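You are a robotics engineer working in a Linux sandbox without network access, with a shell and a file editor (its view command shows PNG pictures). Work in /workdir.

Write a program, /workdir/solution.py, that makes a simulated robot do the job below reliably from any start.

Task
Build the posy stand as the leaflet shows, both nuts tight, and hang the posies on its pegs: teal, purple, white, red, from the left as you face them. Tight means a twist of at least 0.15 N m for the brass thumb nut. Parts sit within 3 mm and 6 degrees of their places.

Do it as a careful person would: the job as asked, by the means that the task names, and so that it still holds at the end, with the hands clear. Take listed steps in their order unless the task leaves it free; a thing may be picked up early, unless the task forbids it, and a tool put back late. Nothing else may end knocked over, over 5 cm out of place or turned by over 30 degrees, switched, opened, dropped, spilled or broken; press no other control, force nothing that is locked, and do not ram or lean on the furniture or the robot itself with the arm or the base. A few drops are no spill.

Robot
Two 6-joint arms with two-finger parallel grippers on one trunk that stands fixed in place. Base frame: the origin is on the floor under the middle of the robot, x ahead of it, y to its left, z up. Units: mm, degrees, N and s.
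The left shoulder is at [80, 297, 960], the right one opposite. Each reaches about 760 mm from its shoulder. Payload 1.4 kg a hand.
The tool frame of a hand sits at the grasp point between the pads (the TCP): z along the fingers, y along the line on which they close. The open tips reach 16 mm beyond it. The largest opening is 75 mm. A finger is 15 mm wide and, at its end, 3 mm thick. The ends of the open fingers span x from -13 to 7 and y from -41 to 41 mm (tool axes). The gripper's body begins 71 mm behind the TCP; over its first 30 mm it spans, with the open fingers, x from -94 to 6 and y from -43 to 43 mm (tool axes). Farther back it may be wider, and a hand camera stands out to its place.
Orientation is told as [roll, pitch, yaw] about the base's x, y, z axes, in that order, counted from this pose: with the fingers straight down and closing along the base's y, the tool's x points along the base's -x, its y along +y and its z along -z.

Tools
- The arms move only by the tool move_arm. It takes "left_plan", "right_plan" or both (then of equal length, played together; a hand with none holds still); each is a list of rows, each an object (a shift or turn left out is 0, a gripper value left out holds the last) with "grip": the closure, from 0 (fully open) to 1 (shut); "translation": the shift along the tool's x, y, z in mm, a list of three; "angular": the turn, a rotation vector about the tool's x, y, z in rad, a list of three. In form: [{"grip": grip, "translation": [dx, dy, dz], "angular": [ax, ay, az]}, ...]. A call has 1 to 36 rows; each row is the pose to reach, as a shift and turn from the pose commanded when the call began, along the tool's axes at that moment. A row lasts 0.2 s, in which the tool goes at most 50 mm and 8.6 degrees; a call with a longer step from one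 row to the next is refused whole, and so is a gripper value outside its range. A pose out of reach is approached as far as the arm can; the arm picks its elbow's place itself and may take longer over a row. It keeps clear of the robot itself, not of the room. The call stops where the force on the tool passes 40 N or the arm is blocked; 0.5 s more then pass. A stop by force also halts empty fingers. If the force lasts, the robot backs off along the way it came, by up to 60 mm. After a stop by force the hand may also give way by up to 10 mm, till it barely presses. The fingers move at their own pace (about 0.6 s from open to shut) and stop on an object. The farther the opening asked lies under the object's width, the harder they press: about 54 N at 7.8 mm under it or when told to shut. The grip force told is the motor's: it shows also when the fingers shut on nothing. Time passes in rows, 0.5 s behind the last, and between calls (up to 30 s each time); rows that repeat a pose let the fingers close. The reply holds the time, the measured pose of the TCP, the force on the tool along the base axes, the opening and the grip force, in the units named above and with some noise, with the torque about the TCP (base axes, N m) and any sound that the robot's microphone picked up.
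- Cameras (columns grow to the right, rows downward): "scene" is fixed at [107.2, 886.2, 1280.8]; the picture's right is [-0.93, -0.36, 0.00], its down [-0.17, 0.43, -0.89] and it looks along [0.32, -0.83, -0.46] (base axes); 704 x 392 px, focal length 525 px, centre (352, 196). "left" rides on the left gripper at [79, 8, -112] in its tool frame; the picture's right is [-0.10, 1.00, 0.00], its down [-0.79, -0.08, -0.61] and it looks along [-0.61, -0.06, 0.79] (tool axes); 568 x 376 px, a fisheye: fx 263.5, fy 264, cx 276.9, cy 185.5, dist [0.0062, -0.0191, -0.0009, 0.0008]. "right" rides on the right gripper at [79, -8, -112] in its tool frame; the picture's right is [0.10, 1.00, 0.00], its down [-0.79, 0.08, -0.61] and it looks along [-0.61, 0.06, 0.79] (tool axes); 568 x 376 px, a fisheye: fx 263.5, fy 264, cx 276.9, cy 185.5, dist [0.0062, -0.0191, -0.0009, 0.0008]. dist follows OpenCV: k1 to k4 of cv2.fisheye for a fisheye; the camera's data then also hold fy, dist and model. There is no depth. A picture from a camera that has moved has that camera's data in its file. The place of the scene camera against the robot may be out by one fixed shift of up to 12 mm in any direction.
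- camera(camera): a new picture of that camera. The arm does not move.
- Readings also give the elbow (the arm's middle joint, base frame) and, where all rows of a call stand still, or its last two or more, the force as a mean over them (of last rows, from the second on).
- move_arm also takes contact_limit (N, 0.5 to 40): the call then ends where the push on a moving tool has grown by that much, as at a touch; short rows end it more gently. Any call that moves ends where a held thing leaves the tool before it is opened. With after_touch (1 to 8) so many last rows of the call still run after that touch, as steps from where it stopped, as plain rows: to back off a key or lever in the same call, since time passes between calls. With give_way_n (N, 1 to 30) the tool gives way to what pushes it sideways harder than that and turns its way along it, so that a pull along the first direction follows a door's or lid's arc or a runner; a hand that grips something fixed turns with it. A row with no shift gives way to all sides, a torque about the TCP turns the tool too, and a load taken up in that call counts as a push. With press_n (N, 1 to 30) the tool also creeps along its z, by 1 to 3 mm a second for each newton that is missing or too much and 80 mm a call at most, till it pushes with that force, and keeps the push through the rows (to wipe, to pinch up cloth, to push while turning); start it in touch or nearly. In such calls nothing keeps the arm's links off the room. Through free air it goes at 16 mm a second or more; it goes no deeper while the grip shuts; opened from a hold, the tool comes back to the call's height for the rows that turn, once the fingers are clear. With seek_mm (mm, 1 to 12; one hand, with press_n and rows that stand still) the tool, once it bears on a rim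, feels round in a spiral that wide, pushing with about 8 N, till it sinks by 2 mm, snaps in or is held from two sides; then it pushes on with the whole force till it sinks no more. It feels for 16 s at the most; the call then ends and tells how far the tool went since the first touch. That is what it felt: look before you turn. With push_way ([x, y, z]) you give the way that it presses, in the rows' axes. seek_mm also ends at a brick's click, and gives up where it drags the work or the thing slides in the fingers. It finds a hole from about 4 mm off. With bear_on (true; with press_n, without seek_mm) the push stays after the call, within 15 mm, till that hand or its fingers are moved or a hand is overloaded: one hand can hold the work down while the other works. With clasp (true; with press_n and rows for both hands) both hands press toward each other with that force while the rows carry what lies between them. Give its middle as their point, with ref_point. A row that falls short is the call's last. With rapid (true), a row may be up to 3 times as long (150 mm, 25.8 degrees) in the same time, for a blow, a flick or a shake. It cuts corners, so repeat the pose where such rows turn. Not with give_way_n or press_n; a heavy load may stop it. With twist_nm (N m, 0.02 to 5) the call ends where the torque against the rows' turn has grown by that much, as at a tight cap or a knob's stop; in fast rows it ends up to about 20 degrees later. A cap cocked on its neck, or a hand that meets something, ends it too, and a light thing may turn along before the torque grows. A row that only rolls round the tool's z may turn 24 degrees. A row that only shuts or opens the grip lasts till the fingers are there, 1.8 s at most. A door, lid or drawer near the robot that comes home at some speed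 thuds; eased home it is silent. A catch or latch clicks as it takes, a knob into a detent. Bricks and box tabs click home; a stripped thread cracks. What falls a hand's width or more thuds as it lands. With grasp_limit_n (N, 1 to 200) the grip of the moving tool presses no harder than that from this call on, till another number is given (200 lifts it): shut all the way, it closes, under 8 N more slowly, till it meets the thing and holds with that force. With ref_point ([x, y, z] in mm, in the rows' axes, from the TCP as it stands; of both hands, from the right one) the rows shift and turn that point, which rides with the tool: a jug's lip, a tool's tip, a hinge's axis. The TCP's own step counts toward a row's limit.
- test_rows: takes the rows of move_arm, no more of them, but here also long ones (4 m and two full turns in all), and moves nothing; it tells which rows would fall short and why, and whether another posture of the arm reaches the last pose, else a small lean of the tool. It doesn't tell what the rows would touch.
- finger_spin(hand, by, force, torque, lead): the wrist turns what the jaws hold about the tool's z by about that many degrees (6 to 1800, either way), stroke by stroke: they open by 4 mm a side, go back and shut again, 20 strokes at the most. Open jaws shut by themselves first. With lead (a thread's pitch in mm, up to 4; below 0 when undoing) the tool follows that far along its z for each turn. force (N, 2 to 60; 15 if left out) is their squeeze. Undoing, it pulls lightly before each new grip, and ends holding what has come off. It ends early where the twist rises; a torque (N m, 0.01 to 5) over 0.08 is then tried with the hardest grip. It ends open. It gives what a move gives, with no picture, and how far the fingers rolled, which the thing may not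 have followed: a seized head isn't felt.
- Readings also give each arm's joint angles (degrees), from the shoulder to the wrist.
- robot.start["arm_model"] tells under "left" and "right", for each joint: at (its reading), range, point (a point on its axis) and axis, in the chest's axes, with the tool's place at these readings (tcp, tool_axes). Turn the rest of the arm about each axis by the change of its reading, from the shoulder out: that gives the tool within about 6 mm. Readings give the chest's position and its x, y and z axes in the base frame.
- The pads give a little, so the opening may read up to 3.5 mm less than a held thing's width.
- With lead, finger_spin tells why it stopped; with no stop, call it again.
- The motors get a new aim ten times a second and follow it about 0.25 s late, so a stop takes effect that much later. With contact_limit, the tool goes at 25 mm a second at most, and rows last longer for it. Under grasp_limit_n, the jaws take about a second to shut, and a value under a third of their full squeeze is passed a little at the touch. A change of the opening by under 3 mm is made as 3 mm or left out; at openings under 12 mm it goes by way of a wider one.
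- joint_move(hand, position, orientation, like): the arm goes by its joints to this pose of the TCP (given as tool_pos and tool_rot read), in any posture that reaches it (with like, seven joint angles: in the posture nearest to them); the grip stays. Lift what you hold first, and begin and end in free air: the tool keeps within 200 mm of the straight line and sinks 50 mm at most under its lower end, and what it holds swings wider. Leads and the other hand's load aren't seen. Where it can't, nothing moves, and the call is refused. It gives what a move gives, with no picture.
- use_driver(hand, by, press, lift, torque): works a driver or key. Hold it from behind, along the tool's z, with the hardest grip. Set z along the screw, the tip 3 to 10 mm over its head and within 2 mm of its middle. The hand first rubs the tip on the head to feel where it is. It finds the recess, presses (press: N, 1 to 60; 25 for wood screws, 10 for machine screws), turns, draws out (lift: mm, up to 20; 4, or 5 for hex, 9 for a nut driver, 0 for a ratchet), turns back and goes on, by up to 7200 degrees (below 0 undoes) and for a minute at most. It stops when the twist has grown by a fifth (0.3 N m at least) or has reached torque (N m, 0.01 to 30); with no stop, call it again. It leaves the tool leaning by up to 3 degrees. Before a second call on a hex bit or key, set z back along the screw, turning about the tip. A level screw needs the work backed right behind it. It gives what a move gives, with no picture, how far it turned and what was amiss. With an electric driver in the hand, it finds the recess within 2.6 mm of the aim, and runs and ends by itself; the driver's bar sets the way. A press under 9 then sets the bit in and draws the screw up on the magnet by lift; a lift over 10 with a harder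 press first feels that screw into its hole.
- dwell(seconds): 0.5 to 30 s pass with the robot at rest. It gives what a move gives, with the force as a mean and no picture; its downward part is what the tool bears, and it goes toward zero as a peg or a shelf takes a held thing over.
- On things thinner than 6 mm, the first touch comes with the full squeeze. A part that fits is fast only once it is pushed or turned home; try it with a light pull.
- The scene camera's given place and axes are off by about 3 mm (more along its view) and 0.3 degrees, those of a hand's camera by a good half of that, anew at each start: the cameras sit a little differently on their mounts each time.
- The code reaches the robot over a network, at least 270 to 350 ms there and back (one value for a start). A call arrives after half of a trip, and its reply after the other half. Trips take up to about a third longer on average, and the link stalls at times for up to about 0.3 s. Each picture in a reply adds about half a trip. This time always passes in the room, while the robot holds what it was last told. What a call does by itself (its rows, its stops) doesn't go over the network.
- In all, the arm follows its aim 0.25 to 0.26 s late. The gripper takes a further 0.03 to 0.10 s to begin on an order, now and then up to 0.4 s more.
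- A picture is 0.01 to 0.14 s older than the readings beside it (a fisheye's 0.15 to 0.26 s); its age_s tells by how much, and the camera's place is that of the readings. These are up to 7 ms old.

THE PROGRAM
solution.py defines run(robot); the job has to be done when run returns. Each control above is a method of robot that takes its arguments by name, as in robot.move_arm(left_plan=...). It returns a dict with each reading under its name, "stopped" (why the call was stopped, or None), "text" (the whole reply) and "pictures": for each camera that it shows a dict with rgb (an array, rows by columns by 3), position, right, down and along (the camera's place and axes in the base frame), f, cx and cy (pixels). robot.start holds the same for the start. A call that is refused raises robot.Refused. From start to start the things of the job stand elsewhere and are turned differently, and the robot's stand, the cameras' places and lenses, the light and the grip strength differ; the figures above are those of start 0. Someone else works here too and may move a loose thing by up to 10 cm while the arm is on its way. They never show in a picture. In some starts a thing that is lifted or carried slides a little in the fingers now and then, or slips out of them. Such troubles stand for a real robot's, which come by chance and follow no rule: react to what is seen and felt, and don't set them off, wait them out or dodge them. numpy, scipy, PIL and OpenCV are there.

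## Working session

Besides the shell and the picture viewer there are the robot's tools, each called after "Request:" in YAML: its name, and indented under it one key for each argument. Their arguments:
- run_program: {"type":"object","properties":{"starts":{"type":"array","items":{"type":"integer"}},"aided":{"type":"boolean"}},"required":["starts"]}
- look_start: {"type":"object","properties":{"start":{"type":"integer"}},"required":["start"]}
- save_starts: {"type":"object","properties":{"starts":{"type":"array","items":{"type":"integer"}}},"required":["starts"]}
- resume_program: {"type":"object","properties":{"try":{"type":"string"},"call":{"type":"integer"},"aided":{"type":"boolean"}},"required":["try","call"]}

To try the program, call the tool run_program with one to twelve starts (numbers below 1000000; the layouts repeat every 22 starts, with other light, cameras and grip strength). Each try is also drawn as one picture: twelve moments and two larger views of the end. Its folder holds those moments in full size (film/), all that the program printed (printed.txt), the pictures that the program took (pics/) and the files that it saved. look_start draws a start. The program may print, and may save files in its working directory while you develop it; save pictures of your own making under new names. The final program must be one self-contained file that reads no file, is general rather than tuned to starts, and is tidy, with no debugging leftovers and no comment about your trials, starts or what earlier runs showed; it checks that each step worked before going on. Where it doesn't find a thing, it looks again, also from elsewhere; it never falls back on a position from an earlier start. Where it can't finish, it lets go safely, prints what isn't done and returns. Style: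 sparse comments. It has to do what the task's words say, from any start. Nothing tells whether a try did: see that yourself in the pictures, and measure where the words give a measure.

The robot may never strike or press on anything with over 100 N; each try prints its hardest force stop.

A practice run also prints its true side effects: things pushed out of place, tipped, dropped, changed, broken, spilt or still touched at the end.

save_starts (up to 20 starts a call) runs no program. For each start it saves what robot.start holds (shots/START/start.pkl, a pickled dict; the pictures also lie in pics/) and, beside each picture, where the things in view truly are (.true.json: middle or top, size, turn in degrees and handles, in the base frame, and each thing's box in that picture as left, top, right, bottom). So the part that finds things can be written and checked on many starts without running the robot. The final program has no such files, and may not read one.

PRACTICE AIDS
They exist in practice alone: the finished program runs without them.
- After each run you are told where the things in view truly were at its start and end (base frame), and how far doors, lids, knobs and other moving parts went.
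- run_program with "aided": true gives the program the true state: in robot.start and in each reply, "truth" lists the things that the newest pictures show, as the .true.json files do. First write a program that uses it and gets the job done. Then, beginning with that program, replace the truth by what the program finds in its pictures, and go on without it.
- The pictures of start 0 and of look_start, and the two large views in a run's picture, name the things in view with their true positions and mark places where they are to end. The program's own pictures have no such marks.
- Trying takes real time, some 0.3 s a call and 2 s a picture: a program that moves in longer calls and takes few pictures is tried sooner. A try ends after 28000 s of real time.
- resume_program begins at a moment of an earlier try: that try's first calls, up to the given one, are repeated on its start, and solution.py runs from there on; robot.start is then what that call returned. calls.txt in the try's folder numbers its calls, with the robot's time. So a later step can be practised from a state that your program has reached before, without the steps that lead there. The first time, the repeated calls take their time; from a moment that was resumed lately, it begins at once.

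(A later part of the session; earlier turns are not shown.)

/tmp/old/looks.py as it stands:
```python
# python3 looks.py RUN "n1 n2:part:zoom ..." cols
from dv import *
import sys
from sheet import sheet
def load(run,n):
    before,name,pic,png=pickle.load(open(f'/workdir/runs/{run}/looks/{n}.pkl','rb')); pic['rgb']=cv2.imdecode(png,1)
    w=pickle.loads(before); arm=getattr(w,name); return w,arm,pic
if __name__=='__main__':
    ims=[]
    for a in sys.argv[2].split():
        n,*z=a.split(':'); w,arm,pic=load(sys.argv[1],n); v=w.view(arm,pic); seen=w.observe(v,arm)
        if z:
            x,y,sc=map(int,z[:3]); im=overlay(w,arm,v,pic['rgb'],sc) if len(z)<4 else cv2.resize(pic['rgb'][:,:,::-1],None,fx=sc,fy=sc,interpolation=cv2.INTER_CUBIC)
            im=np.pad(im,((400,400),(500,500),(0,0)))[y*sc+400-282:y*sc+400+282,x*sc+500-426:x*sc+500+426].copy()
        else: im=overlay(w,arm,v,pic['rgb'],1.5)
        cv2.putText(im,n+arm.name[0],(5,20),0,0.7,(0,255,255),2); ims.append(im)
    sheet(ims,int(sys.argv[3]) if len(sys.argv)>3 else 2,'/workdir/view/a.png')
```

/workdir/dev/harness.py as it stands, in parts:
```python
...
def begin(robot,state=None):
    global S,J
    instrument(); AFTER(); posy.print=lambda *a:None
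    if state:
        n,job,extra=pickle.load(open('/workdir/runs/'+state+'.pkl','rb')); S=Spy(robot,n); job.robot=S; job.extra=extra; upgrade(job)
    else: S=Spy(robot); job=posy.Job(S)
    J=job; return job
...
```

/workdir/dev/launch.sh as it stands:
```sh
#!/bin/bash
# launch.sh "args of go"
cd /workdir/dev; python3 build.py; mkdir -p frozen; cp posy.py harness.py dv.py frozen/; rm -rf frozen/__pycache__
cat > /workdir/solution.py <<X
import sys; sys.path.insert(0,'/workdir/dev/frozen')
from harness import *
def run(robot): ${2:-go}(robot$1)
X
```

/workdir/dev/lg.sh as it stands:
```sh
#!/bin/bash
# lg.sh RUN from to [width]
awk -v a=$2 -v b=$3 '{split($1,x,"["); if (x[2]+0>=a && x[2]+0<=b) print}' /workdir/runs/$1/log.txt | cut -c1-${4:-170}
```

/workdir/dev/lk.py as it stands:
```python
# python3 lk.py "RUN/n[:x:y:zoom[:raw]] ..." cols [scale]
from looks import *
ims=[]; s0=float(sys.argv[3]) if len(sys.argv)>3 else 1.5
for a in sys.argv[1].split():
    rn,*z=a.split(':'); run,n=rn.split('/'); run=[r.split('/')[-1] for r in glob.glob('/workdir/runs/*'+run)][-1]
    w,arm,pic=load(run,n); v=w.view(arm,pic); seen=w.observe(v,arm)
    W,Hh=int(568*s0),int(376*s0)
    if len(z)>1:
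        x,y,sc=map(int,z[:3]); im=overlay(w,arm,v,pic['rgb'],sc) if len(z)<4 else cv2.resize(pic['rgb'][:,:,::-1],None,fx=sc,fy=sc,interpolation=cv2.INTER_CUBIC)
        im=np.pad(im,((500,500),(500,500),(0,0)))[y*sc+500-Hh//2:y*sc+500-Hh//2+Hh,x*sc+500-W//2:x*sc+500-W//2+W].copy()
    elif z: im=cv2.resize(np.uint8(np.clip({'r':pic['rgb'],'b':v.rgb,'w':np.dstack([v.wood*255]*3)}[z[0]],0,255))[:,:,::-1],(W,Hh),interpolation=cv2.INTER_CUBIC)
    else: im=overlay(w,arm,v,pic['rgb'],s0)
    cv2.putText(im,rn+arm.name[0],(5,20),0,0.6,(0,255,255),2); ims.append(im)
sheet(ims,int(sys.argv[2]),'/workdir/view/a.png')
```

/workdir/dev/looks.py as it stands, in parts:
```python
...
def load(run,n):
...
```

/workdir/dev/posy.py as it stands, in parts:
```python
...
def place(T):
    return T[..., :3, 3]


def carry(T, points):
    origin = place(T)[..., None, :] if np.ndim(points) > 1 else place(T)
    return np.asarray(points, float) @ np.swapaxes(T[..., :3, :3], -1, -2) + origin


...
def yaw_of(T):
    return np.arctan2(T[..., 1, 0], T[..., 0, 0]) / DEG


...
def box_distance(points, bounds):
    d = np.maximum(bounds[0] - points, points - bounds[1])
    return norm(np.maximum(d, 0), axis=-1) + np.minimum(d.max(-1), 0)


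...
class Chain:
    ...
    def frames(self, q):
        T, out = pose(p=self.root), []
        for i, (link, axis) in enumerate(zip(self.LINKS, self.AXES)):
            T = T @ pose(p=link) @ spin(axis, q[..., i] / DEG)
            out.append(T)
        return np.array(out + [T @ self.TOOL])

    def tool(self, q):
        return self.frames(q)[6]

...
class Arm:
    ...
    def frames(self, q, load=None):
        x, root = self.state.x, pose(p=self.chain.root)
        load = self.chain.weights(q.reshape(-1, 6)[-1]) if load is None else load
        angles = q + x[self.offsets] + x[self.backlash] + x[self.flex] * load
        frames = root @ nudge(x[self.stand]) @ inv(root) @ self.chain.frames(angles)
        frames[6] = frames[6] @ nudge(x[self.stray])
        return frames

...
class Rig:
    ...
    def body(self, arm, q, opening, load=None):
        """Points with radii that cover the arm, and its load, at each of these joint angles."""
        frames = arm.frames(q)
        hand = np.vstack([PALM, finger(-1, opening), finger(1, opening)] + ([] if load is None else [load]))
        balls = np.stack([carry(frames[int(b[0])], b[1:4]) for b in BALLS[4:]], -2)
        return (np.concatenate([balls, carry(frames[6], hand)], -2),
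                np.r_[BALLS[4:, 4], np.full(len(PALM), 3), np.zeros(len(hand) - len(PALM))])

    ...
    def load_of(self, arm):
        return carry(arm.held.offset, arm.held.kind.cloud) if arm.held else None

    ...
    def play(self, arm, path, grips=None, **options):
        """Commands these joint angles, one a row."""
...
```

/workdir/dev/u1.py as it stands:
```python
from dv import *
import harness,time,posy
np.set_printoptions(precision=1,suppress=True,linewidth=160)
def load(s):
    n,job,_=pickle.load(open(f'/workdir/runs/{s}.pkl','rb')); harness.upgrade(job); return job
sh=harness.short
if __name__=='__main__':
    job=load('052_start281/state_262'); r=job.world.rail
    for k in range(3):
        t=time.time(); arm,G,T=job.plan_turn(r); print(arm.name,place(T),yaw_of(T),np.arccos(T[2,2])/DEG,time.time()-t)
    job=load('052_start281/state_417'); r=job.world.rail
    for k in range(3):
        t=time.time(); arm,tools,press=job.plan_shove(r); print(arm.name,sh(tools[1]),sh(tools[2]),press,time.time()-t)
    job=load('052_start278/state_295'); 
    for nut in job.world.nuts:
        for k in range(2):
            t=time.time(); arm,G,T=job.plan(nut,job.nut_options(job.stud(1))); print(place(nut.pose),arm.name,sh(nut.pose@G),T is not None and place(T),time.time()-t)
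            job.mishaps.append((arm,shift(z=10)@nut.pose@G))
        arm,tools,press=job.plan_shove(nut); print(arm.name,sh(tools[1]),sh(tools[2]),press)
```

```bash
cd /workdir/dev; ./lg.sh 058_start302 156 250 165 | grep -v hemmed | grep -v "play left" | head -120
```

```text
[156 439]   play right 8 [ 575.5 -108.8  833.7   -0.   -68.5    1.4] lag [ 0.32 -0.39  0.45  0.55  0.42  0.06] F [2.6, 0.3, 0.0] T 0.0 w 21.2
[157 441]   play right 9 [ 548.9 -109.3  834.5    0.1  -69.1   -0.6] lag [ 0.84 -0.64  0.59  0.88  1.91 -0.41] F [2.7, -0.5, -1.1] T -0.22 w 21.2
[158 444]   play right 8 [ 522.9 -108.1  835.4    0.1  -69.5   -2.4] lag [ 0.91 -0.67  0.48  0.99  3.72 -1.08] F [3.1, -0.4, -1.8] T -0.53 w 21.2
[159 445]   play right 2 [ 517.5 -100.3  830.8   -0.7  -68.1    1.4] lag [ 0.59 -0.47 -0.03  0.43  0.93 -0.23] F [0.7, -0.1, 0.7] T -0.06 w 35.3
[160 447]   play right 7 [ 480.5 -102.   843.3   -1.5  -67.8    2.6] lag [ 0.22 -0.32 -0.09  0.18 -0.45  0.43] F [0.2, 0.7, -0.2] T 0.03 w 35.3
[161 449]   play right 2 [ 479.7 -101.7  843.2   -1.4  -67.9    2.2] lag [ 0.01 -0.3  -0.15  0.1   0.01  0.14] F [0.5, 0.0, -0.3] T 0.01 w 0.0
[161 449] INJECT slip in drag
[162 450]   play right 2 [ 479.6 -101.6  843.2   -1.3  -67.9    2.1] lag [-0.01 -0.29 -0.16  0.11  0.02  0.1 ] F [0.9, 0.2, -0.5] T 0.02 w 45.4
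[163 453]   play right 8 [ 429.5 -102.4  862.6   -1.5  -67.8    2.2] lag [ 0.09 -0.4   0.13  0.14 -0.05  0.04] F [0.1, 0.2, -0.3] T 0.03 w 45.4
[164 453] look right base+0.68/0.41 post+0.98/0.73 post+0.99/0.82 teal+0.65/0.44 red+0.85/0.76 1.1s
[164 453]    base sure [568.  21. 753.] yaw -99 tilt 0 | true ([570.0, 44.0, 753.0], -96.0, 0)
[164 453] SETBACK in drag : the post slipped out
[164 453] > review
[164 453] > expect post post
[164 453] > inspect
[165 456]   play right 2 [ 428.7 -102.1  863.1   -1.7  -67.5    2.7] lag [ 0.06 -0.15  0.07 -0.25 -0.25  0.09] F [0.4, -0.8, 0.3] T -0.01 w 0.0
[166 458]   play right 9 [ 514.7 -177.2  914.5  -19.   -61.6    9.3] lag [-0.03  0.22 -0.22 -0.07  0.06 -0.2 ] F [1.0, 0.5, -0.9] T -0.04 w 0.0
[167 458] look right base+0.99/0.85 post+0.98/0.93 post+0.98/0.80 0.2s
[167 458] STEP bring_base
[167 458] > bring_base
[167 458] > free_up rail
[167 458] > slides
[167 458] > grabs
[167 458] > drag left post
[168 468]   play right 27 [ 269.6 -391.3 1009.6   -0.2   -9.8  -20. ] lag [-0.16 -0.13 -0.01 -0.07  0.22 -0.06] F [-0.5, -0.6, -1.0] T -0.01 w 0.0
[171 477] look left base+1.00/0.99 post+1.00/1.00 post+0.98/0.79 teal+0.77/0.77 red+0.82/0.74 0.3s
[179 496] INJECT slip in drag
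[182 500] look left base+0.98/0.91 post+1.00/1.00 post+0.98/0.81 teal+0.62/0.43 red+0.92/0.86 0.8s
[182 500]    base sure [544.  19. 753.] yaw -99 tilt 0 | true ([548.0, 40.0, 753.0], -96.0, 0)
[182 500] SETBACK in drag : the post slipped out
[182 500] > review
[182 500] > expect post post
[182 500] > inspect
[184 510]   play right 2 [ 270.  -391.4 1010.1   -0.2   -9.9  -20. ] lag [-0.11 -0.14  0.1  -0.08  0.21 -0.02] F [0.2, 0.5, -0.7] T 0.0 w 0.0
[185 516]   play right 29 [420.1 -91.8 840.5 -18.9 -12.4  79.4] lag [ 0.16  0.39 -0.14  0.06 -0.16 -0.08] F [-1.0, -0.1, -0.8] T -0.04 w 0.0
[186 516] look right base+0.82/0.44 rail+0.94/0.85 post+0.94/0.88 red+0.89/0.81 nut+0.96/0.93 nut+0.90/0.87 0.4s
[186 516] > inspect
[187 524]   play right 29 [ 271.  -389.5 1010.2   -0.1   -9.8  -19.7] lag [-0.19 -0.26  0.14 -0.07  0.04  0.17] F [0.6, 0.1, 0.4] T 0.01 w 0.0
[190 532] look left base+0.76/0.48 post+0.99/0.98 post+0.89/0.67 teal+0.69/0.71 purple+0.83/0.81 white+1.00/1.00 0.2s
[190 532] STEP bring_base
[190 532] > bring_base
[190 532] > free_up rail
[190 532] > slides
[190 532] > grabs
[190 532] > drag left post
[193 542] look left base+1.00/1.00 post+1.00/1.00 post+0.97/0.79 teal+0.70/0.67 red+0.87/0.69 0.3s
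[203 564] INJECT slip in drag
[206 568] look left base+0.96/0.89 post+0.99/0.97 post+0.99/0.81 teal+0.64/0.50 purple+0.98/0.90 white+0.94/0.78 red+0.83/0.74 0.9s
[206 568]    base sure [492.  42. 753.] yaw -97 tilt 0 | true ([494.0, 62.0, 753.0], -94.0, 0)
[206 568] SETBACK in drag : the post slipped out
[206 568] > review
[206 568] > expect post post
[206 568] > inspect
[209 581]   play right 2 [ 270.9 -389.8 1010.5   -0.1   -9.9  -19.8] lag [-0.15 -0.17  0.15 -0.07  0.05  0.1 ] F [0.2, -0.4, 0.3] T 0.02 w 0.0
[210 588]   play right 33 [413.2 -22.5 871.8 -23.5 -47.2  49.2] lag [-0.08  0.3   0.34 -0.39  0.22  0.02] F [-0.3, 0.4, 0.9] T 0.0 w 0.0
[211 588] look right base+0.69/0.44 rail+0.95/0.90 post+0.97/0.61 post+0.94/0.94 nut+0.86/0.68 0.3s
[211 588] STEP bring_base
[211 588] > bring_base
[211 588] > free_up rail
[211 588] > slides
[211 588] > grabs
[211 588] > drag left post
[213 602]   play right 40 [ 269.3 -389.8 1010.2   -0.3  -10.1  -20. ] lag [-0.06  0.27 -0.28  0.17  0.25 -0.  ] F [-0.1, -0.5, -0.1] T -0.03 w 0.0
[217 617] look left base+1.00/1.00 post+0.98/0.94 post+0.98/0.79 teal+0.65/0.61 purple+1.00/1.00 white+0.86/0.72 red+0.90/0.75 0.3s
[228 642] look left base+1.00/1.00 post+0.99/0.97 post+0.97/0.80 teal!0.48/0.45 purple+1.00/1.00 white+0.89/0.80 red+0.84/0.65 0.3s
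[228 642] STEP fit_rail
[228 642] > fit_rail
[228 642] > free_up rail
[228 642] > pick right rail
[231 659]   play right 2 [ 269.  -389.2 1010.2    0.1   -9.8  -20. ] lag [ 0.01 -0.08  0.02 -0.08 -0.16  0.06] F [0.8, -0.6, -0.2] T -0.02 w 44.6
[233 670]   play right 51 [354.7 151.2 809.6   0.1 -45.4  84.2] lag [ 0.16  0.34  0.16 -0.29 -0.3  -0.  ] F [-0.4, 0.5, 0.6] T 0.01 w 44.6
[233 670] > confirm right rail
[234 670] look right base+0.67/0.41 rail+0.78/0.47 post+0.95/0.90 0.2s
[235 672]   play right 2 [354.5 150.7 809.5  -0.1 -45.4  84.3] lag [ 0.16  0.34  0.16 -0.29 -0.3  -0.  ] F [0.3, 0.2, 1.1] T -0.01 w 44.6
[236 676]   play right 12 [351.8 150.4 789.8   0.1 -45.1  83.8] lag [-0.09  0.05  0.12 -0.18 -0.1  -0.06] F [-0.7, -0.5, 0.2] T -0.03 w 44.6
[237 679]   play right 14 [351.8 149.7 761.1   0.1 -45.   83.9] lag [-0.07  0.07  0.05 -0.22 -0.11  0.06] F [0.9, 0.8, -0.7] T 0.0 w 44.6
[238 681]   play right 2 [351.9 149.6 760.8   0.  -44.9  83.7] lag [-0.12  0.06  0.02 -0.19  0.18 -0.18] F [-0.4, 0.3, 0.3] T -0.02 w 21.2
[239 684]   play right 11 [351.9 148.4 800.9   0.3 -44.4  83.3] lag [-0.04 -0.99 -0.17 -1.14  0.5  -0.06] F [0.9, 1.4, -1.0] T 0.0 w 21.2
[241 696]   play right 47 [ 467.4  -25.8 1019.7    0.3  -44.8   87.3] lag [-0.08 -0.47 -0.5  -0.47  0.74 -0.09] F [0.1, 0.1, -1.2] T -0.03 w 21.2
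[241 696] > watch right 15
[243 702] > insert right 1.0 0.7
[243 702] > check_hold right left
[244 702] look right base+0.87/0.84 rail+0.65/0.42 0.2s
[245 702] look left rail+0.90/0.78 post+0.74/0.68 0.2s
[245 702] > align right 1.0
[246 706]   play right 11 [ 467.1  -25.4 1008.1   -0.3  -42.7   87.6] lag [-0.06 -0.39 -0.28 -0.68  0.88  0.02] F [-0.6, -0.4, -2.6] T 0.03 w 21.2
[247 709]   play right 10 [ 466.5  -24.7 1008.2   -0.2  -42.7   87.6] lag [-0.15 -0.39 -0.27 -0.71  0.94 -0.01] F [-1.3, -1.1, -1.8] T -0.04 w 21.2
[248 709] look right base+0.90/0.84 rail+0.78/0.56 0.2s
[249 709] look left rail+0.88/0.83 post+0.81/0.61 0.2s
[250 714]   play right 10 [ 467.2  -24.8 1006.9    0.   -42.7   87.5] lag [-0.01 -0.6  -0.22 -0.73  0.89  0.06] F [1.4, 0.2, -1.4] T -0.02 w 21.2
```

```bash
cd /workdir/dev; ./launch.sh ",'057_start302/state_123','fit_rail',(35,-10,-15)" displace
```

```text
(no output)
```

Request:
resume_program:
  try: "057_start302"
  call: 123
  aided: true

```text
start 302: the program ran to its end; ended at 1096 s after 237 calls; force stops 0; side effects: none; picture: runs/059_start302/film.png
truly, at the start (base frame, mm): stand base middle [605.0, 49.0, 753.0], turned -86.0 degrees; square post middle [533.0, 255.0, 751.0], turned -90.0 degrees; square post middle [597.0, 346.0, 751.0], turned -80.0 degrees; peg rail middle [417.0, 49.0, 751.0], turned -97.0 degrees; teal posy middle [552.0, -255.0, 751.0], turned -107.0 degrees; purple posy middle [359.0, -269.0, 751.0], turned -76.0 degrees; white posy middle [356.0, -164.0, 751.0], turned -81.0 degrees; red posy middle [514.0, -167.0, 751.0], turned -90.0 degrees; brass thumb nut middle [329.0, 39.0, 747.0], turned -133.0 degrees; brass thumb nut middle [334.0, -10.0, 747.0], turned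 83.0 degrees
truly, at the end (base frame, mm): stand base middle [635.0, 14.0, 786.0], turned -114.0 degrees; square post middle [672.0, -150.0, 825.0], turned -114.0 degrees; square post middle [778.0, 94.0, 832.0], turned -116.0 degrees; peg rail middle [346.0, 237.0, 751.0], turned -97.0 degrees; teal posy middle [556.0, -255.0, 751.0], turned -93.0 degrees; purple posy middle [359.0, -269.0, 751.0], turned -76.0 degrees; white posy middle [356.0, -164.0, 751.0], turned -81.0 degrees; red posy middle [450.0, 97.0, 751.0], turned -8.0 degrees; brass thumb nut middle [329.0, 39.0, 747.0], turned -133.0 degrees; brass thumb nut middle [334.0, -10.0, 747.0], turned 83.0 degrees; red berry cluster middle [572.0, 517.0, 766.0], turned 169.0 degrees; cream rose middle [572.0, 593.0, 766.0], turned 132.0 degrees
[146 387] SETBACK in inspect : the base isn't where it was
[181 498] SETBACK in confirm : the red isn't where it was
[214 603] SETBACK in inspect : the base isn't where it was
[359 1088] FAILED can't find the base ["the rail isn't on the stand", "the teal isn't on the stand", "the purple isn't on the stand", "the white isn't on the stand", "the red isn't on the stand", "the nut isn't on the stand", "the nut isn't on the stand", "a nut isn't tight", "a nut isn't tight"]
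[360 1096] END cpu 110
```

```bash
cd /workdir/dev; ./lg.sh 059_start302 123 250 165 | grep -v hemmed | grep -v "play " | head -70;  ./launch.sh ",'057_start306/state_188','start_nut'"
```

```text
[123 329] > review
[123 329] > expect post post
[123 329] > inspect
[127 346] look right post!0.51/0.34 0.2s
[127 346] > inspect
[130 352] look right post!0.43/0.30 post!0.08/0.10 0.4s
[130 352] > inspect
[133 356] look right base!0.41/0.31 post+0.96/0.78 post!0.00/0.01 0.4s
[133 356] > inspect
[137 373] look left post!0.01/0.00 post!0.07/0.02 0.3s
[137 373] > inspect
[140 378] look left post!0.01/0.01 post!0.08/0.03 0.3s
[140 378] > inspect
[143 382] look left post!0.20/0.11 post!0.10/0.06 0.3s
[143 382] > inspect
[146 387] SETBACK in inspect : the base isn't where it was
[146 387] > inspect
[150 403] look right rail+0.85/0.56 nut+0.98/0.96 nut+1.00/1.00 2.2s
[150 403] > inspect
[154 419] look left rail+0.93/0.68 teal+0.62/0.64 purple+0.69/0.71 white+0.89/0.83 red!0.20/0.26 2.2s
[154 419] > inspect
[157 427] look left base+0.80/0.47 rail+0.84/0.69 post+1.00/1.00 post+1.00/1.00 teal+0.65/0.63 purple+0.70/0.71 white+0.88/0.87 red!0.12/0.21 1.3s
[157 427]    base sure [624. -65. 753.] yaw -94 tilt 0 | true ([629.0, -40.0, 754.0], -91.0, 1)
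[157 427] > review
[157 427] > expect post post
[157 427] > inspect
[161 442] look right base+0.78/0.51 rail+0.87/0.81 post+0.92/0.78 post+0.99/0.82 0.2s
[161 442] STEP bring_base
[161 442] > bring_base
[161 442] > free_up rail
[161 442] > slides
[161 442] > grabs
[161 442] > free_up rail
[161 442] > pick left rail
[163 458] > confirm left rail
[164 458] look left base!0.65/0.34 rail+0.98/0.92 post+1.00/1.00 white+0.91/0.88 nut+0.96/0.91 nut+0.99/0.97 0.3s
[170 474] > put_down left
[171 478] > check_hold left
[172 478] look left base+0.80/0.49 rail+0.97/0.91 post+1.00/1.00 post+1.00/1.00 red+0.74/0.83 0.3s
[176 487] > free_up rail
[176 487] > free_up red
[176 487] > pick right red
[178 495] > confirm right red
[179 495] look right base!0.56/0.32 post+1.00/1.00 post+0.99/0.93 teal+0.89/0.75 red!0.01/0.03 0.3s
[181 498] look right base+0.65/0.38 post+1.00/1.00 post+0.99/0.96 teal+0.93/0.82 red!0.06/0.04 0.3s
[181 498] SETBACK in confirm : the red isn't where it was
[181 498] > review
[181 498] > expect post post
[181 498] > inspect
[185 512] look right base+1.00/1.00 post+0.95/0.69 1.0s
[185 512] > inspect
[189 528] look left base+0.73/0.51 post+1.00/1.00 post+0.96/0.60 teal+0.93/0.85 red+1.00/1.00 0.6s
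[189 528]    red sure [ 463. -207.  756.] yaw -13 tilt 13 | true ([516.0, -195.0, 751.0], -100.0, 97)
[189 528] STEP bring_base
[189 528] > bring_base
[189 528] > free_up rail
[189 528] > slides
[189 528] > grabs
[189 528] > free_up red
[189 528] > pick right red
[191 540] > confirm right red
[192 540] look right base+0.66/0.36 post+0.98/0.96 post+0.96/0.50 teal+0.86/0.50 red+0.87/0.81 0.3s
[198 556] > put_down right
[201 574] > check_hold right
[202 574] look right post!0.07/0.07 0.4s
[203 574] look right post!0.07/0.07 0.3s
[207 583] > free_up red
[207 583] > inspect
[211 596] look left base!0.18/0.12 rail!0.95/0.93 post!0.00/0.01 teal!0.38/0.48 purple!1.00/1.00 white+1.00/1.00 0.9s
[211 596]    red known [446.  38. 744.] yaw 81 tilt 3 | true ([450.0, 97.0, 751.0], -8.0, 90)
```

Request:
resume_program:
  try: "057_start306"
  call: 188
  aided: true

```text
start 306: the program ran to its end; ended at 793 s after 79 calls; force stops 0; side effects: none; picture: runs/060_start306/film.png
truly, at the start (base frame, mm): stand base middle [558.0, 1.0, 753.0], turned -94.0 degrees; square post middle [536.0, 207.0, 751.0], turned -83.0 degrees; square post middle [441.0, 315.0, 751.0], turned -116.0 degrees; peg rail middle [385.0, -1.0, 751.0], turned -79.0 degrees; teal posy middle [449.0, -300.0, 751.0], turned -81.0 degrees; purple posy middle [238.0, -306.0, 751.0], turned -102.0 degrees; white posy middle [280.0, -215.0, 751.0], turned -86.0 degrees; red posy middle [464.0, -212.0, 751.0], turned -92.0 degrees; brass thumb nut middle [285.0, -20.0, 747.0], turned 148.0 degrees; brass thumb nut middle [246.0, -117.0, 747.0], turned 9.0 degrees
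truly, at the end (base frame, mm): stand base middle [471.0, 75.0, 753.0], turned -90.0 degrees; square post middle [470.0, 210.0, 860.0], turned -90.0 degrees; square post middle [471.0, -60.0, 860.0], turned -89.0 degrees; peg rail middle [454.0, 73.0, 952.0], turned -90.0 degrees; teal posy middle [449.0, -300.0, 751.0], turned -81.0 degrees; purple posy middle [238.0, -306.0, 751.0], turned -102.0 degrees; white posy middle [280.0, -215.0, 751.0], turned -86.0 degrees; red posy middle [464.0, -212.0, 751.0], turned -92.0 degrees; brass thumb nut middle [285.0, -20.0, 747.0], turned 148.0 degrees; brass thumb nut middle [246.0, -117.0, 747.0], turned 9.0 degrees; posy stand leaflet middle [798.0, 46.0, 873.0], turned -98.0 degrees; red berry cluster middle [472.0, 467.0, 766.0], turned 169.0 degrees; teal succulent middle [550.0, 467.0, 765.0], turned -117.0 degrees
[202 611] SETBACK in confirm : the rail isn't where it was
[267 792] END cpu 37
```

```bash
cd /workdir/dev; export OMP_NUM_THREADS=1; ./lg.sh 059_start302 192 216 190; cat > u2.py <<'E'
from looks import *
import posy
for n in (127,130,133,137,140,143,150,154,157,161,189,192,202,211):
    print(n,[(t['name'][-4:],t['centre'],t['yaw'],t['tilt']) for t in json.load(open(f'/workdir/runs/059_start302/looks/{n}.json')) if 'stand base' in t['name'] or 'post' in t['name']])
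E
python3 u2.py; cat tr.py | head -30
```

```text
[192 540] look right base+0.66/0.36 post+0.98/0.96 post+0.96/0.50 teal+0.86/0.50 red+0.87/0.81 0.3s
[193 543]   play right 2 [ 524.7 -224.5  806.1    3.9  -41.1   -2.2] lag [ 0.18  0.38  0.06 -0.42 -0.13 -0.07] F [0.0, -1.3, 1.0] T -0.01 w 24.5
[194 546]   play right 12 [ 523.7 -222.3  786.8    3.7  -40.8   -2.2] lag [-0.21  0.03  0.01 -0.06  0.2  -0.01] F [0.6, 1.0, 0.2] T -0.03 w 24.5
[195 550]   play right 14 [ 523.1 -223.   757.1    3.9  -40.6   -2.2] lag [-0.1  -0.17 -0.02 -0.01 -0.02  0.02] F [0.1, 0.4, -0.1] T -0.03 w 24.5
[196 552]   play right 10 [ 523.7 -223.7  758.8    3.9  -40.8   -2.3] lag [-0.02  0.02 -0.06 -0.03 -0.01 -0.  ] F [-0.1, -0.1, 0.3] T 0.01 w 24.5
[197 554]   play right 2 [ 524.2 -225.2  758.8    3.5  -40.8   -2.4] lag [ 0.01 -0.01 -0.03 -0.    0.45 -0.04] F [-1.1, -1.1, 0.3] T -0.01 w 10.4
[198 556]   play right 9 [ 513.8 -223.6  790.1    3.7  -38.3   -2. ] lag [-0.17 -1.19 -0.63 -0.9  -0.76 -0.07] F [-0.3, 0.1, -2.0] T 0.0 w 10.4
[198 556] > put_down right
[199 564]   play left 29 [ 272.8  390.7 1010.7    0.3  -10.3   19.7] lag [ 0.25 -0.22  0.13  0.41 -0.22 -0.07] F [0.0, -0.2, -0.7] T 0.0 w 0.0
[201 574]   play right 41 [453.4  93.1 803.1  18.3 -48.7  66.3] lag [-0.16 -0.27 -0.24  0.17  0.32 -0.24] F [0.2, 0.5, -0.9] T -0.01 w 10.4
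[201 574] > check_hold right
[202 574] look right post!0.07/0.07 0.4s
[203 574] look right post!0.07/0.07 0.3s
[204 577]   play right 6 [455.4  94.  772.9  17.9 -49.   66.6] lag [-0.12  0.28  0.3  -0.64  0.33 -0.21] F [-1.4, -0.2, -0.3] T -0.04 w 10.4
[205 579]   play right 6 [455.7  94.6 764.7  17.9 -49.2  66.6] lag [-0.11  0.45  0.34 -0.69  0.17 -0.19] F [0.0, -0.3, 0.6] T -0.02 w 10.4
[206 581]   play right 2 [455.9  94.9 764.4  17.7 -49.4  66.8] lag [-0.12  0.43  0.19 -0.31  0.15 -0.16] F [-0.3, 0.4, 0.9] T 0.0 w 23.8
[207 583]   play right 8 [455.   94.2 804.3  18.4 -48.7  66.3] lag [-0.05 -0.74  0.43 -0.54  0.05 -0.06] F [-0.2, -0.3, -0.8] T -0.01 w 23.8
[207 583] > free_up red
[207 583] > inspect
[208 590]   play right 31 [ 272.1 -390.  1009.4    0.2   -9.9  -19.7] lag [-0.11 -0.51  0.26  0.09 -0.22  0.24] F [0.7, -0.1, -0.7] T 0.0 w 23.8
[209 592]   play left 2 [ 272.4  390.6 1010.5    0.3  -10.2   19.8] lag [ 0.23 -0.22  0.09  0.35 -0.24  0.  ] F [0.3, 0.3, -0.2] T 0.02 w 0.0
[210 596]   play left 18 [438.3 107.8 905.6 -11.9 -10.4  10.7] lag [-0.28  0.23  0.08 -0.2   0.23 -0.26] F [0.2, 0.4, -0.8] T 0.0 w 0.0
[211 596] look left base!0.18/0.12 rail!0.95/0.93 post!0.00/0.01 teal!0.38/0.48 purple!1.00/1.00 white+1.00/1.00 0.9s
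[211 596]    red known [446.  38. 744.] yaw 81 tilt 3 | true ([450.0, 97.0, 751.0], -8.0, 90)
[211 596] > inspect
[212 599]   play left 2 [437.9 108.  905.2 -11.8 -10.4  10.6] lag [-0.27  0.25  0.04 -0.17  0.23 -0.25] F [-0.7, 0.1, 0.7] T -0.01 w 0.0
[213 603]   play left 16 [402.   99.6 852.4  -5.7 -38.8  -5.5] lag [-0.25 -0.41  0.51 -0.57  0.45 -0.02] F [0.5, 0.1, -0.7] T -0.01 w 0.0
[214 603] SETBACK in inspect : the base isn't where it was
[214 603] > inspect
[215 609]   play left 22 [ 270.6  389.9 1009.8    0.4  -10.    19.7] lag [ 0.32 -0.1   0.02  0.05 -0.27 -0.01] F [0.7, -0.4, 0.0] T 0.01 w 0.0
[216 611]   play right 2 [ 271.2 -390.3 1009.4    0.3   -9.8  -20. ] lag [ 0.07 -0.44  0.2  -0.02 -0.29  0.12] F [-0.7, 0.2, -0.1] T 0.0 w 0.0
127 [('base', [604.0, 49.0, 753.0], -86.0, 0), ('post', [614.0, -86.0, 860.0], -84.0, 0), ('post', [594.0, 183.0, 860.0], -86.0, 0)]
130 [('base', [604.0, 49.0, 753.0], -86.0, 0), ('post', [614.0, -86.0, 860.0], -84.0, 0), ('post', [594.0, 183.0, 860.0], -86.0, 0)]
133 [('base', [604.0, 49.0, 753.0], -86.0, 0), ('post', [614.0, -86.0, 860.0], -84.0, 0), ('post', [594.0, 183.0, 860.0], -86.0, 0)]
137 [('base', [634.0, -23.0, 754.0], -93.0, 2), ('post', [631.0, -158.0, 862.0], -93.0, 2), ('post', [650.0, 103.0, 862.0], -93.0, 7)]
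140 [('base', [629.0, -40.0, 754.0], -91.0, 1), ('post', [628.0, -175.0, 861.0], -91.0, 1), ('post', [634.0, 95.0, 861.0], -92.0, 1)]
143 [('base', [629.0, -40.0, 754.0], -91.0, 1), ('post', [628.0, -175.0, 861.0], -91.0, 1), ('post', [639.0, 95.0, 862.0], -91.0, 4)]
150 [('base', [629.0, -40.0, 754.0], -91.0, 1), ('post', [628.0, -175.0, 861.0], -91.0, 1), ('post', [634.0, 95.0, 861.0], -91.0, 1)]
154 [('base', [629.0, -40.0, 754.0], -91.0, 1), ('post', [628.0, -175.0, 861.0], -91.0, 1), ('post', [634.0, 95.0, 861.0], -91.0, 1)]
157 [('base', [629.0, -40.0, 754.0], -91.0, 1), ('post', [628.0, -175.0, 861.0], -91.0, 1), ('post', [634.0, 95.0, 861.0], -91.0, 1)]
161 [('base', [629.0, -40.0, 754.0], -91.0, 1), ('post', [628.0, -175.0, 861.0], -91.0, 1), ('post', [634.0, 95.0, 861.0], -91.0, 1)]
189 [('base', [629.0, -40.0, 754.0], -91.0, 1), ('post', [628.0, -175.0, 861.0], -91.0, 1), ('post', [634.0, 95.0, 861.0], -91.0, 1)]
192 [('base', [629.0, -40.0, 754.0], -91.0, 1), ('post', [628.0, -175.0, 861.0], -91.0, 1), ('post', [634.0, 95.0, 861.0], -91.0, 1)]
202 [('base', [635.0, 14.0, 786.0], -114.0, 67), ('post', [672.0, -150.0, 825.0], -114.0, 69), ('post', [778.0, 94.0, 832.0], -116.0, 65)]
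211 [('base', [635.0, 14.0, 786.0], -114.0, 67), ('post', [672.0, -150.0, 825.0], -114.0, 69), ('post', [778.0, 94.0, 832.0], -116.0, 65)]
# python3 tr.py RUN "n ..." name : truth of named things
import json,sys
for n in sys.argv[2].split():
    try: T=json.load(open(f'/workdir/runs/{sys.argv[1]}/looks/{n}.json'))
    except Exception: print(n,'-'); continue
    print(n,[(t['name'].split()[-1][:4] if 'posy' not in t['name'] else t['name'].split()[0],[int(v) for v in t['centre']],int(t['yaw']),t['tilt']) for t in T if any(k in t['name'] for k in sys.argv[3].split(',')) and 'leaf' not in t['name']])
```

```bash
cd /workdir/dev; export OMP_NUM_THREADS=1; cat > u2.py <<'E'
from u1 import *
import looks
job=load('059_start302/state_189'); job.world=looks.load('059_start302',202)[0]; w=job.world; a=w.right
M=pickle.load(open('/workdir/runs/059_start302/motion.pkl','rb'))
print(place(w.base.pose),yaw_of(w.base.pose),[place(p.pose) for p in w.posts],a.held.name)
for n,name,q0,c0,path,q1,held in M:
    if n==201:
        pts,r=job.body(a,path,10,job.load_of(a))
        for k,(q,P) in enumerate(zip(path,pts)):
            d=[min((box_distance(carry(inv(p.pose),P),b)-r).min() for b in p.kind.boxes) for p in w.posts+[w.base]]
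            i=[int(np.min([box_distance(carry(inv(p.pose),P),b)-r for b in p.kind.boxes],0).argmin()) for p in w.posts+[w.base]]
            print(k,sh(a.frames(q)[6]),np.round(d),i)
E
python3 u2.py
```

```text
[623.  -65.4 740.2] -93.78117355690483 [array([ 614.1, -200. ,  746.7]), array([631.9,  69.4, 746.8])] red
0 [ 524.8 -224.7  804.8    3.7  -40.9   -2.5] [ 31. 249.  17.] [333, 34, 332]
1 [ 524.8 -223.4  805.1    3.5  -40.6   -2.1] [ 31. 247.  17.] [333, 34, 332]
2 [ 524.6 -221.1  805.5    3.2  -40.1   -1.4] [ 31. 244.  17.] [333, 34, 332]
3 [ 524.4 -218.1  806.1    2.9  -39.5   -0.5] [ 31. 240.  17.] [333, 34, 332]
4 [ 524.  -214.3  807.     2.4  -38.7    0.7] [ 31. 235.  17.] [333, 34, 332]
5 [ 523.4 -209.9  808.1    2.   -37.8    2. ] [ 33. 230.  17.] [333, 34, 332]
6 [ 522.6 -204.8  809.5    1.4  -36.7    3.5] [ 35. 223.  18.] [333, 34, 332]
7 [ 521.4 -199.1  811.2    0.9  -35.4    5.1] [ 37. 216.  19.] [333, 34, 332]
8 [ 519.8 -193.   813.4    0.4  -34.1    6.9] [ 35. 208.  21.] [19, 34, 332]
9 [ 517.8 -186.4  816.    -0.1  -32.6    8.8] [ 33. 200.  23.] [19, 34, 332]
10 [ 515.3 -179.5  819.    -0.5  -31.    10.7] [ 30. 192.  27.] [16, 34, 332]
11 [ 512.3 -172.3  822.5   -1.   -29.3   12.8] [ 29. 184.  31.] [16, 34, 332]
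12 [ 508.7 -165.   826.5   -1.3  -27.6   14.9] [ 29. 176.  37.] [16, 34, 332]
13 [ 504.5 -157.5  831.    -1.6  -25.7   17. ] [ 30. 168.  43.] [16, 34, 332]
14 [ 501.9 -144.9  841.6   -2.1  -24.9   20.6] [ 37. 156.  54.] [16, 34, 332]
15 [ 499.2 -130.   855.2   -2.6  -24.5   24.9] [ 53. 145.  67.] [16, 34, 332]
16 [ 495.3 -115.1  869.3   -3.2  -24.1   29.3] [ 75. 138.  82.] [16, 34, 332]
17 [ 490.1 -100.3  883.9   -3.7  -23.7   33.7] [ 96. 136.  99.] [37, 34, 332]
18 [484.2 -85.6 896.9  -4.  -23.5  37.8] [116. 139. 114.] [58, 31, 332]
19 [484.3 -68.4 887.7  -2.1 -25.8  38.2] [124. 132. 108.] [58, 28, 330]
20 [483.4 -51.5 879.   -0.2 -28.1  38.5] [134. 125. 102.] [58, 25, 328]
21 [481.6 -35.  871.    1.8 -30.2  38.8] [146. 118.  98.] [58, 22, 328]
22 [478.8 -18.9 863.5   3.9 -32.3  39.1] [157. 111.  95.] [59, 19, 328]
23 [475.   -3.4 856.7   6.  -34.4  39.3] [167. 105.  93.] [60, 16, 328]
24 [474.1  13.6 846.6   7.9 -35.1  41.6] [175.  92.  89.] [81, 16, 328]
25 [472.8  30.2 836.    9.7 -35.9  44.1] [183.  83.  85.] [102, 16, 328]
26 [470.7  45.8 825.6  11.5 -36.7  46.6] [188.  78.  84.] [7, 16, 328]
27 [467.9  60.5 815.4  13.1 -37.5  48.9] [192.  77.  85.] [7, 16, 328]
28 [464.5  74.  805.5  14.7 -38.4  51.1] [196.  80.  88.] [7, 16, 328]
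29 [460.7  86.4 796.   16.1 -39.4  53.1] [201.  84.  94.] [7, 16, 328]
30 [458.9  90.4 794.7  16.9 -40.7  55.3] [200.  86.  98.] [7, 9, 328]
31 [458.2  91.1 796.8  17.4 -42.2  57.4] [197.  85. 101.] [7, 9, 328]
32 [457.5  91.6 798.9  17.7 -43.6  59.4] [194.  84. 104.] [7, 9, 328]
33 [456.9  92.1 800.8  18.  -45.   61.2] [191.  84. 105.] [7, 9, 100]
34 [456.4  92.5 802.6  18.1 -46.2  62.7] [189.  84. 105.] [7, 9, 100]
35 [456.   92.8 804.1  18.1 -47.2  64.1] [187.  83. 105.] [8, 9, 100]
36 [455.6  93.  805.4  18.1 -48.1  65.2] [185.  83. 105.] [8, 9, 100]
37 [455.4  93.2 806.3  18.1 -48.7  66. ] [184.  83. 105.] [8, 9, 100]
38 [455.2  93.3 806.9  18.1 -49.1  66.5] [183.  83. 105.] [8, 9, 100]
39 [455.2  93.3 807.1  18.1 -49.2  66.6] [183.  83. 105.] [8, 9, 100]
40 [455.2  93.3 807.1  18.1 -49.2  66.6] [183.  83. 105.] [8, 9, 100]
```

```bash
cd /workdir/dev; export OMP_NUM_THREADS=1; sed -i 's/a=w.right/a=w.left/; s/n==201/n==199/; s/,a.held.name)/)/' u2.py; python3 u2.py; ./lg.sh 059_start302 186 192 | grep play; cat /workdir/runs/059_start302/calls.txt | sed -n 197,203p | cut -c1-300
```

```text
[623.  -65.4 740.2] -93.78117355690483 [array([ 614.1, -200. ,  746.7]), array([631.9,  69.4, 746.8])]
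0 [581.4  17.5 901.7  33.9 -57.4 -49.2] [155.  42. 123.] [16, 170, 122]
1 [580.2  23.1 905.5  34.3 -56.7 -49.3] [160.  39. 127.] [16, 170, 122]
2 [578.1  32.1 911.6  34.8 -55.7 -49.4] [168.  34. 132.] [16, 172, 122]
3 [574.8  44.3 919.5  35.5 -54.2 -49.5] [180.  30. 140.] [16, 174, 122]
4 [570.   59.3 928.9  36.2 -52.5 -49.6] [193.  31. 149.] [16, 174, 122]
5 [563.5  76.9 939.5  37.  -50.4 -49.5] [210.  39. 160.] [16, 174, 122]
6 [555.   96.6 950.9  37.7 -48.1 -49.4] [229.  52. 172.] [16, 173, 122]
7 [544.2 118.1 962.5  38.3 -45.6 -49.2] [250.  71. 185.] [16, 126, 122]
8 [539.2 144.9 968.7  36.5 -43.6 -46.1] [274.  90. 196.] [16, 126, 122]
9 [533.1 173.5 974.1  34.2 -41.6 -42.4] [301. 114. 211.] [16, 126, 122]
10 [523.9 202.4 979.7  31.9 -39.5 -38.5] [329. 141. 229.] [16, 16, 122]
11 [511.7 230.9 985.4  29.5 -37.4 -34.5] [359. 158. 251.] [16, 16, 122]
12 [496.5 258.4 991.2  27.1 -35.2 -30.5] [389. 180. 275.] [16, 16, 124]
13 [477.1 285.6 997.4  24.1 -33.8 -24.7] [422. 208. 302.] [16, 16, 126]
14 [ 454.8  310.5 1003.4   21.1  -32.3  -18.8] [455. 238. 329.] [16, 16, 126]
15 [ 430.4  332.3 1009.1   18.2  -30.7  -13. ] [487. 268. 356.] [16, 16, 126]
16 [ 411.2  347.8 1007.4   15.2  -28.5   -7.8] [509. 289. 373.] [16, 16, 126]
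17 [ 395.4  359.4 1002.7   12.2  -25.9   -3.1] [527. 305. 385.] [16, 16, 126]
18 [380.1 368.7 999.    9.6 -23.4   1.2] [543. 321. 397.] [16, 16, 126]
19 [365.6 376.  996.3   7.2 -20.9   5.1] [558. 335. 407.] [16, 16, 126]
20 [352.2 381.6 994.4   5.2 -18.6   8.7] [571. 348. 417.] [16, 16, 126]
21 [336.2 385.9 995.7   3.7 -16.5  11.7] [584. 363. 430.] [16, 16, 126]
22 [ 317.3  388.8 1000.     2.6  -14.7   14.1] [597. 379. 445.] [16, 16, 126]
23 [ 301.1  390.2 1003.7    1.8  -13.1   16.2] [608. 392. 457.] [16, 16, 126]
24 [ 288.1  390.6 1006.7    1.1  -11.7   17.8] [616. 403. 466.] [16, 16, 16]
25 [ 278.5  390.4 1009.     0.5  -10.8   19. ] [622. 410. 472.] [16, 16, 16]
26 [ 272.5  390.2 1010.4    0.2  -10.2   19.8] [625. 414. 476.] [16, 16, 16]
27 [ 270.5  390.  1010.9    0.1   -9.9   20.1] [626. 416. 477.] [16, 16, 16]
28 [ 270.5  390.  1010.9    0.1   -9.9   20.1] [626. 416. 477.] [16, 16, 16]
[186 520]   play right 28 [ 270.6 -390.7 1008.9   -0.2   -9.8  -20.1] lag [-0.16 -0.25 -0.08  0.13  0.19 -0.21] F [-0.1, -0.1, 0.0] T -0.02 w 0.0
[187 522]   play left 2 [ 271.4  389.8 1010.2    0.2  -10.    19.7] lag [ 0.29 -0.33  0.17 -0.03 -0.08 -0.04] F [0.0, 0.5, -0.4] T -0.02 w 0.0
[188 528]   play left 29 [581.2  17.1 902.3  33.4 -57.3 -49. ] lag [-0.18  0.42 -0.   -0.67  0.3  -0.06] F [-0.4, 1.1, 0.1] T 0.0 w 0.0
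[190 535]   play right 2 [ 270.2 -390.8 1009.    -0.2   -9.8  -20. ] lag [-0.11 -0.2  -0.1   0.1   0.15 -0.07] F [-0.7, 0.5, -0.5] T 0.0 w 45.4
[191 540]   play right 25 [ 524.1 -224.3  805.9    4.3  -40.9   -2.6] lag [ 0.22  0.37  0.09 -0.53 -0.18 -0.06] F [-0.2, -0.3, 1.1] T 0.02 w 45.4
197 553.8 s move_arm
198 556.5 s move_arm
199 563.5 s move_arm
200 571.9 s move_arm
201 573.7 s move_arm
202 574.0 s camera
203 574.9 s camera
```

```bash
cd /workdir/dev; cat >> harness.py <<'E'

def replay2(robot,run,look,plan):
    import looks
    job=begin(robot); job.world=looks.load(run,look)[0]
    M=pickle.load(open(f'/workdir/runs/{run}/motion.pkl','rb'))
    def show(k):
        r=robot.camera(camera='scene'); print(k,[(t['centre'],t['yaw'],t['tilt']) for t in r['truth'] if 'stand base' in t['name'] or 'post' in t['name']])
        cv2.imwrite(f'rp_{k}.png',r['pictures']['scene']['rgb'][:,:,::-1])
    show('0')
    for call,cuts in plan:
        n,name,q0,c0,path,q1,held=[m for m in M if m[0]==call][0]
        arm=getattr(job.world,name); arm.aim=arm.chain.tool(c0); at=0
        for k in cuts:
            job.play(arm,path[at:k]); at=k; show(f'{call}_{k}')
E
cp looks.py frozen/; ./launch.sh ",'059_start302',202,[(199,(29,)),(201,(8,11,14,18,41))]" replay2
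```

```text
(no output)
```

Request:
resume_program:
  try: "059_start302"
  call: 198
  aided: true

```text
start 302: the program ran to its end; ended at 579 s after 13 calls; force stops 0; side effects: ps berries is still touched; picture: runs/061_start302/film.png
truly, at the start (base frame, mm): stand base middle [605.0, 49.0, 753.0], turned -86.0 degrees; square post middle [533.0, 255.0, 751.0], turned -90.0 degrees; square post middle [597.0, 346.0, 751.0], turned -80.0 degrees; peg rail middle [417.0, 49.0, 751.0], turned -97.0 degrees; teal posy middle [552.0, -255.0, 751.0], turned -107.0 degrees; purple posy middle [359.0, -269.0, 751.0], turned -76.0 degrees; white posy middle [356.0, -164.0, 751.0], turned -81.0 degrees; red posy middle [514.0, -167.0, 751.0], turned -90.0 degrees; brass thumb nut middle [329.0, 39.0, 747.0], turned -133.0 degrees; brass thumb nut middle [334.0, -10.0, 747.0], turned 83.0 degrees
truly, at the end (base frame, mm): stand base middle [638.0, 8.0, 786.0], turned -112.0 degrees; square post middle [679.0, -155.0, 825.0], turned -112.0 degrees; square post middle [777.0, 92.0, 833.0], turned -114.0 degrees; peg rail middle [346.0, 237.0, 751.0], turned -97.0 degrees; teal posy middle [556.0, -255.0, 751.0], turned -93.0 degrees; purple posy middle [359.0, -269.0, 751.0], turned -76.0 degrees; white posy middle [356.0, -164.0, 751.0], turned -81.0 degrees; red posy middle [447.0, 95.0, 790.0], turned -8.0 degrees; brass thumb nut middle [329.0, 39.0, 747.0], turned -133.0 degrees; brass thumb nut middle [334.0, -10.0, 747.0], turned 83.0 degrees; red berry cluster middle [572.0, 517.0, 766.0], turned 169.0 degrees; posy stand leaflet middle [882.0, 99.0, 873.0], turned -80.0 degrees
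0 [([627.0, -36.0, 767.0], -95.0, 21), ([657.0, -174.0, 866.0], -95.0, 23), ([681.0, 95.0, 866.0], -95.0, 23)]
199_29 [([627.0, -36.0, 767.0], -95.0, 20), ([657.0, -174.0, 866.0], -95.0, 23), ([680.0, 95.0, 866.0], -95.0, 23)]
201_8 [([625.0, -34.0, 769.0], -96.0, 24), ([657.0, -173.0, 866.0], -96.0, 26), ([688.0, 95.0, 866.0], -96.0, 26)]
201_11 [([627.0, -15.0, 771.0], -101.0, 29), ([656.0, -158.0, 864.0], -101.0, 31), ([706.0, 108.0, 864.0], -101.0, 31)]
201_14 [([623.0, -3.0, 775.0], -105.0, 36), ([651.0, -151.0, 861.0], -106.0, 38), ([723.0, 108.0, 861.0], -106.0, 38)]
201_18 [([638.0, 8.0, 786.0], -112.0, 66), ([679.0, -155.0, 825.0], -112.0, 69), ([777.0, 92.0, 833.0], -114.0, 64)]
201_41 [([638.0, 8.0, 786.0], -112.0, 66), ([679.0, -155.0, 825.0], -112.0, 69), ([777.0, 92.0, 833.0], -114.0, 64)]
```

```bash
cd /workdir/dev; python3 -c "
import cv2,numpy as np
a=cv2.imread('/workdir/runs/061_start302/rp_0.png'); cv2.imwrite('/workdir/view/b.png',cv2.resize(a[120:392,100:604],None,fx=2.5,fy=2.5,interpolation=cv2.INTER_CUBIC))"; python3 lk.py "059_start302/189 059_start302/192" 2
```

```text
(no output)
```

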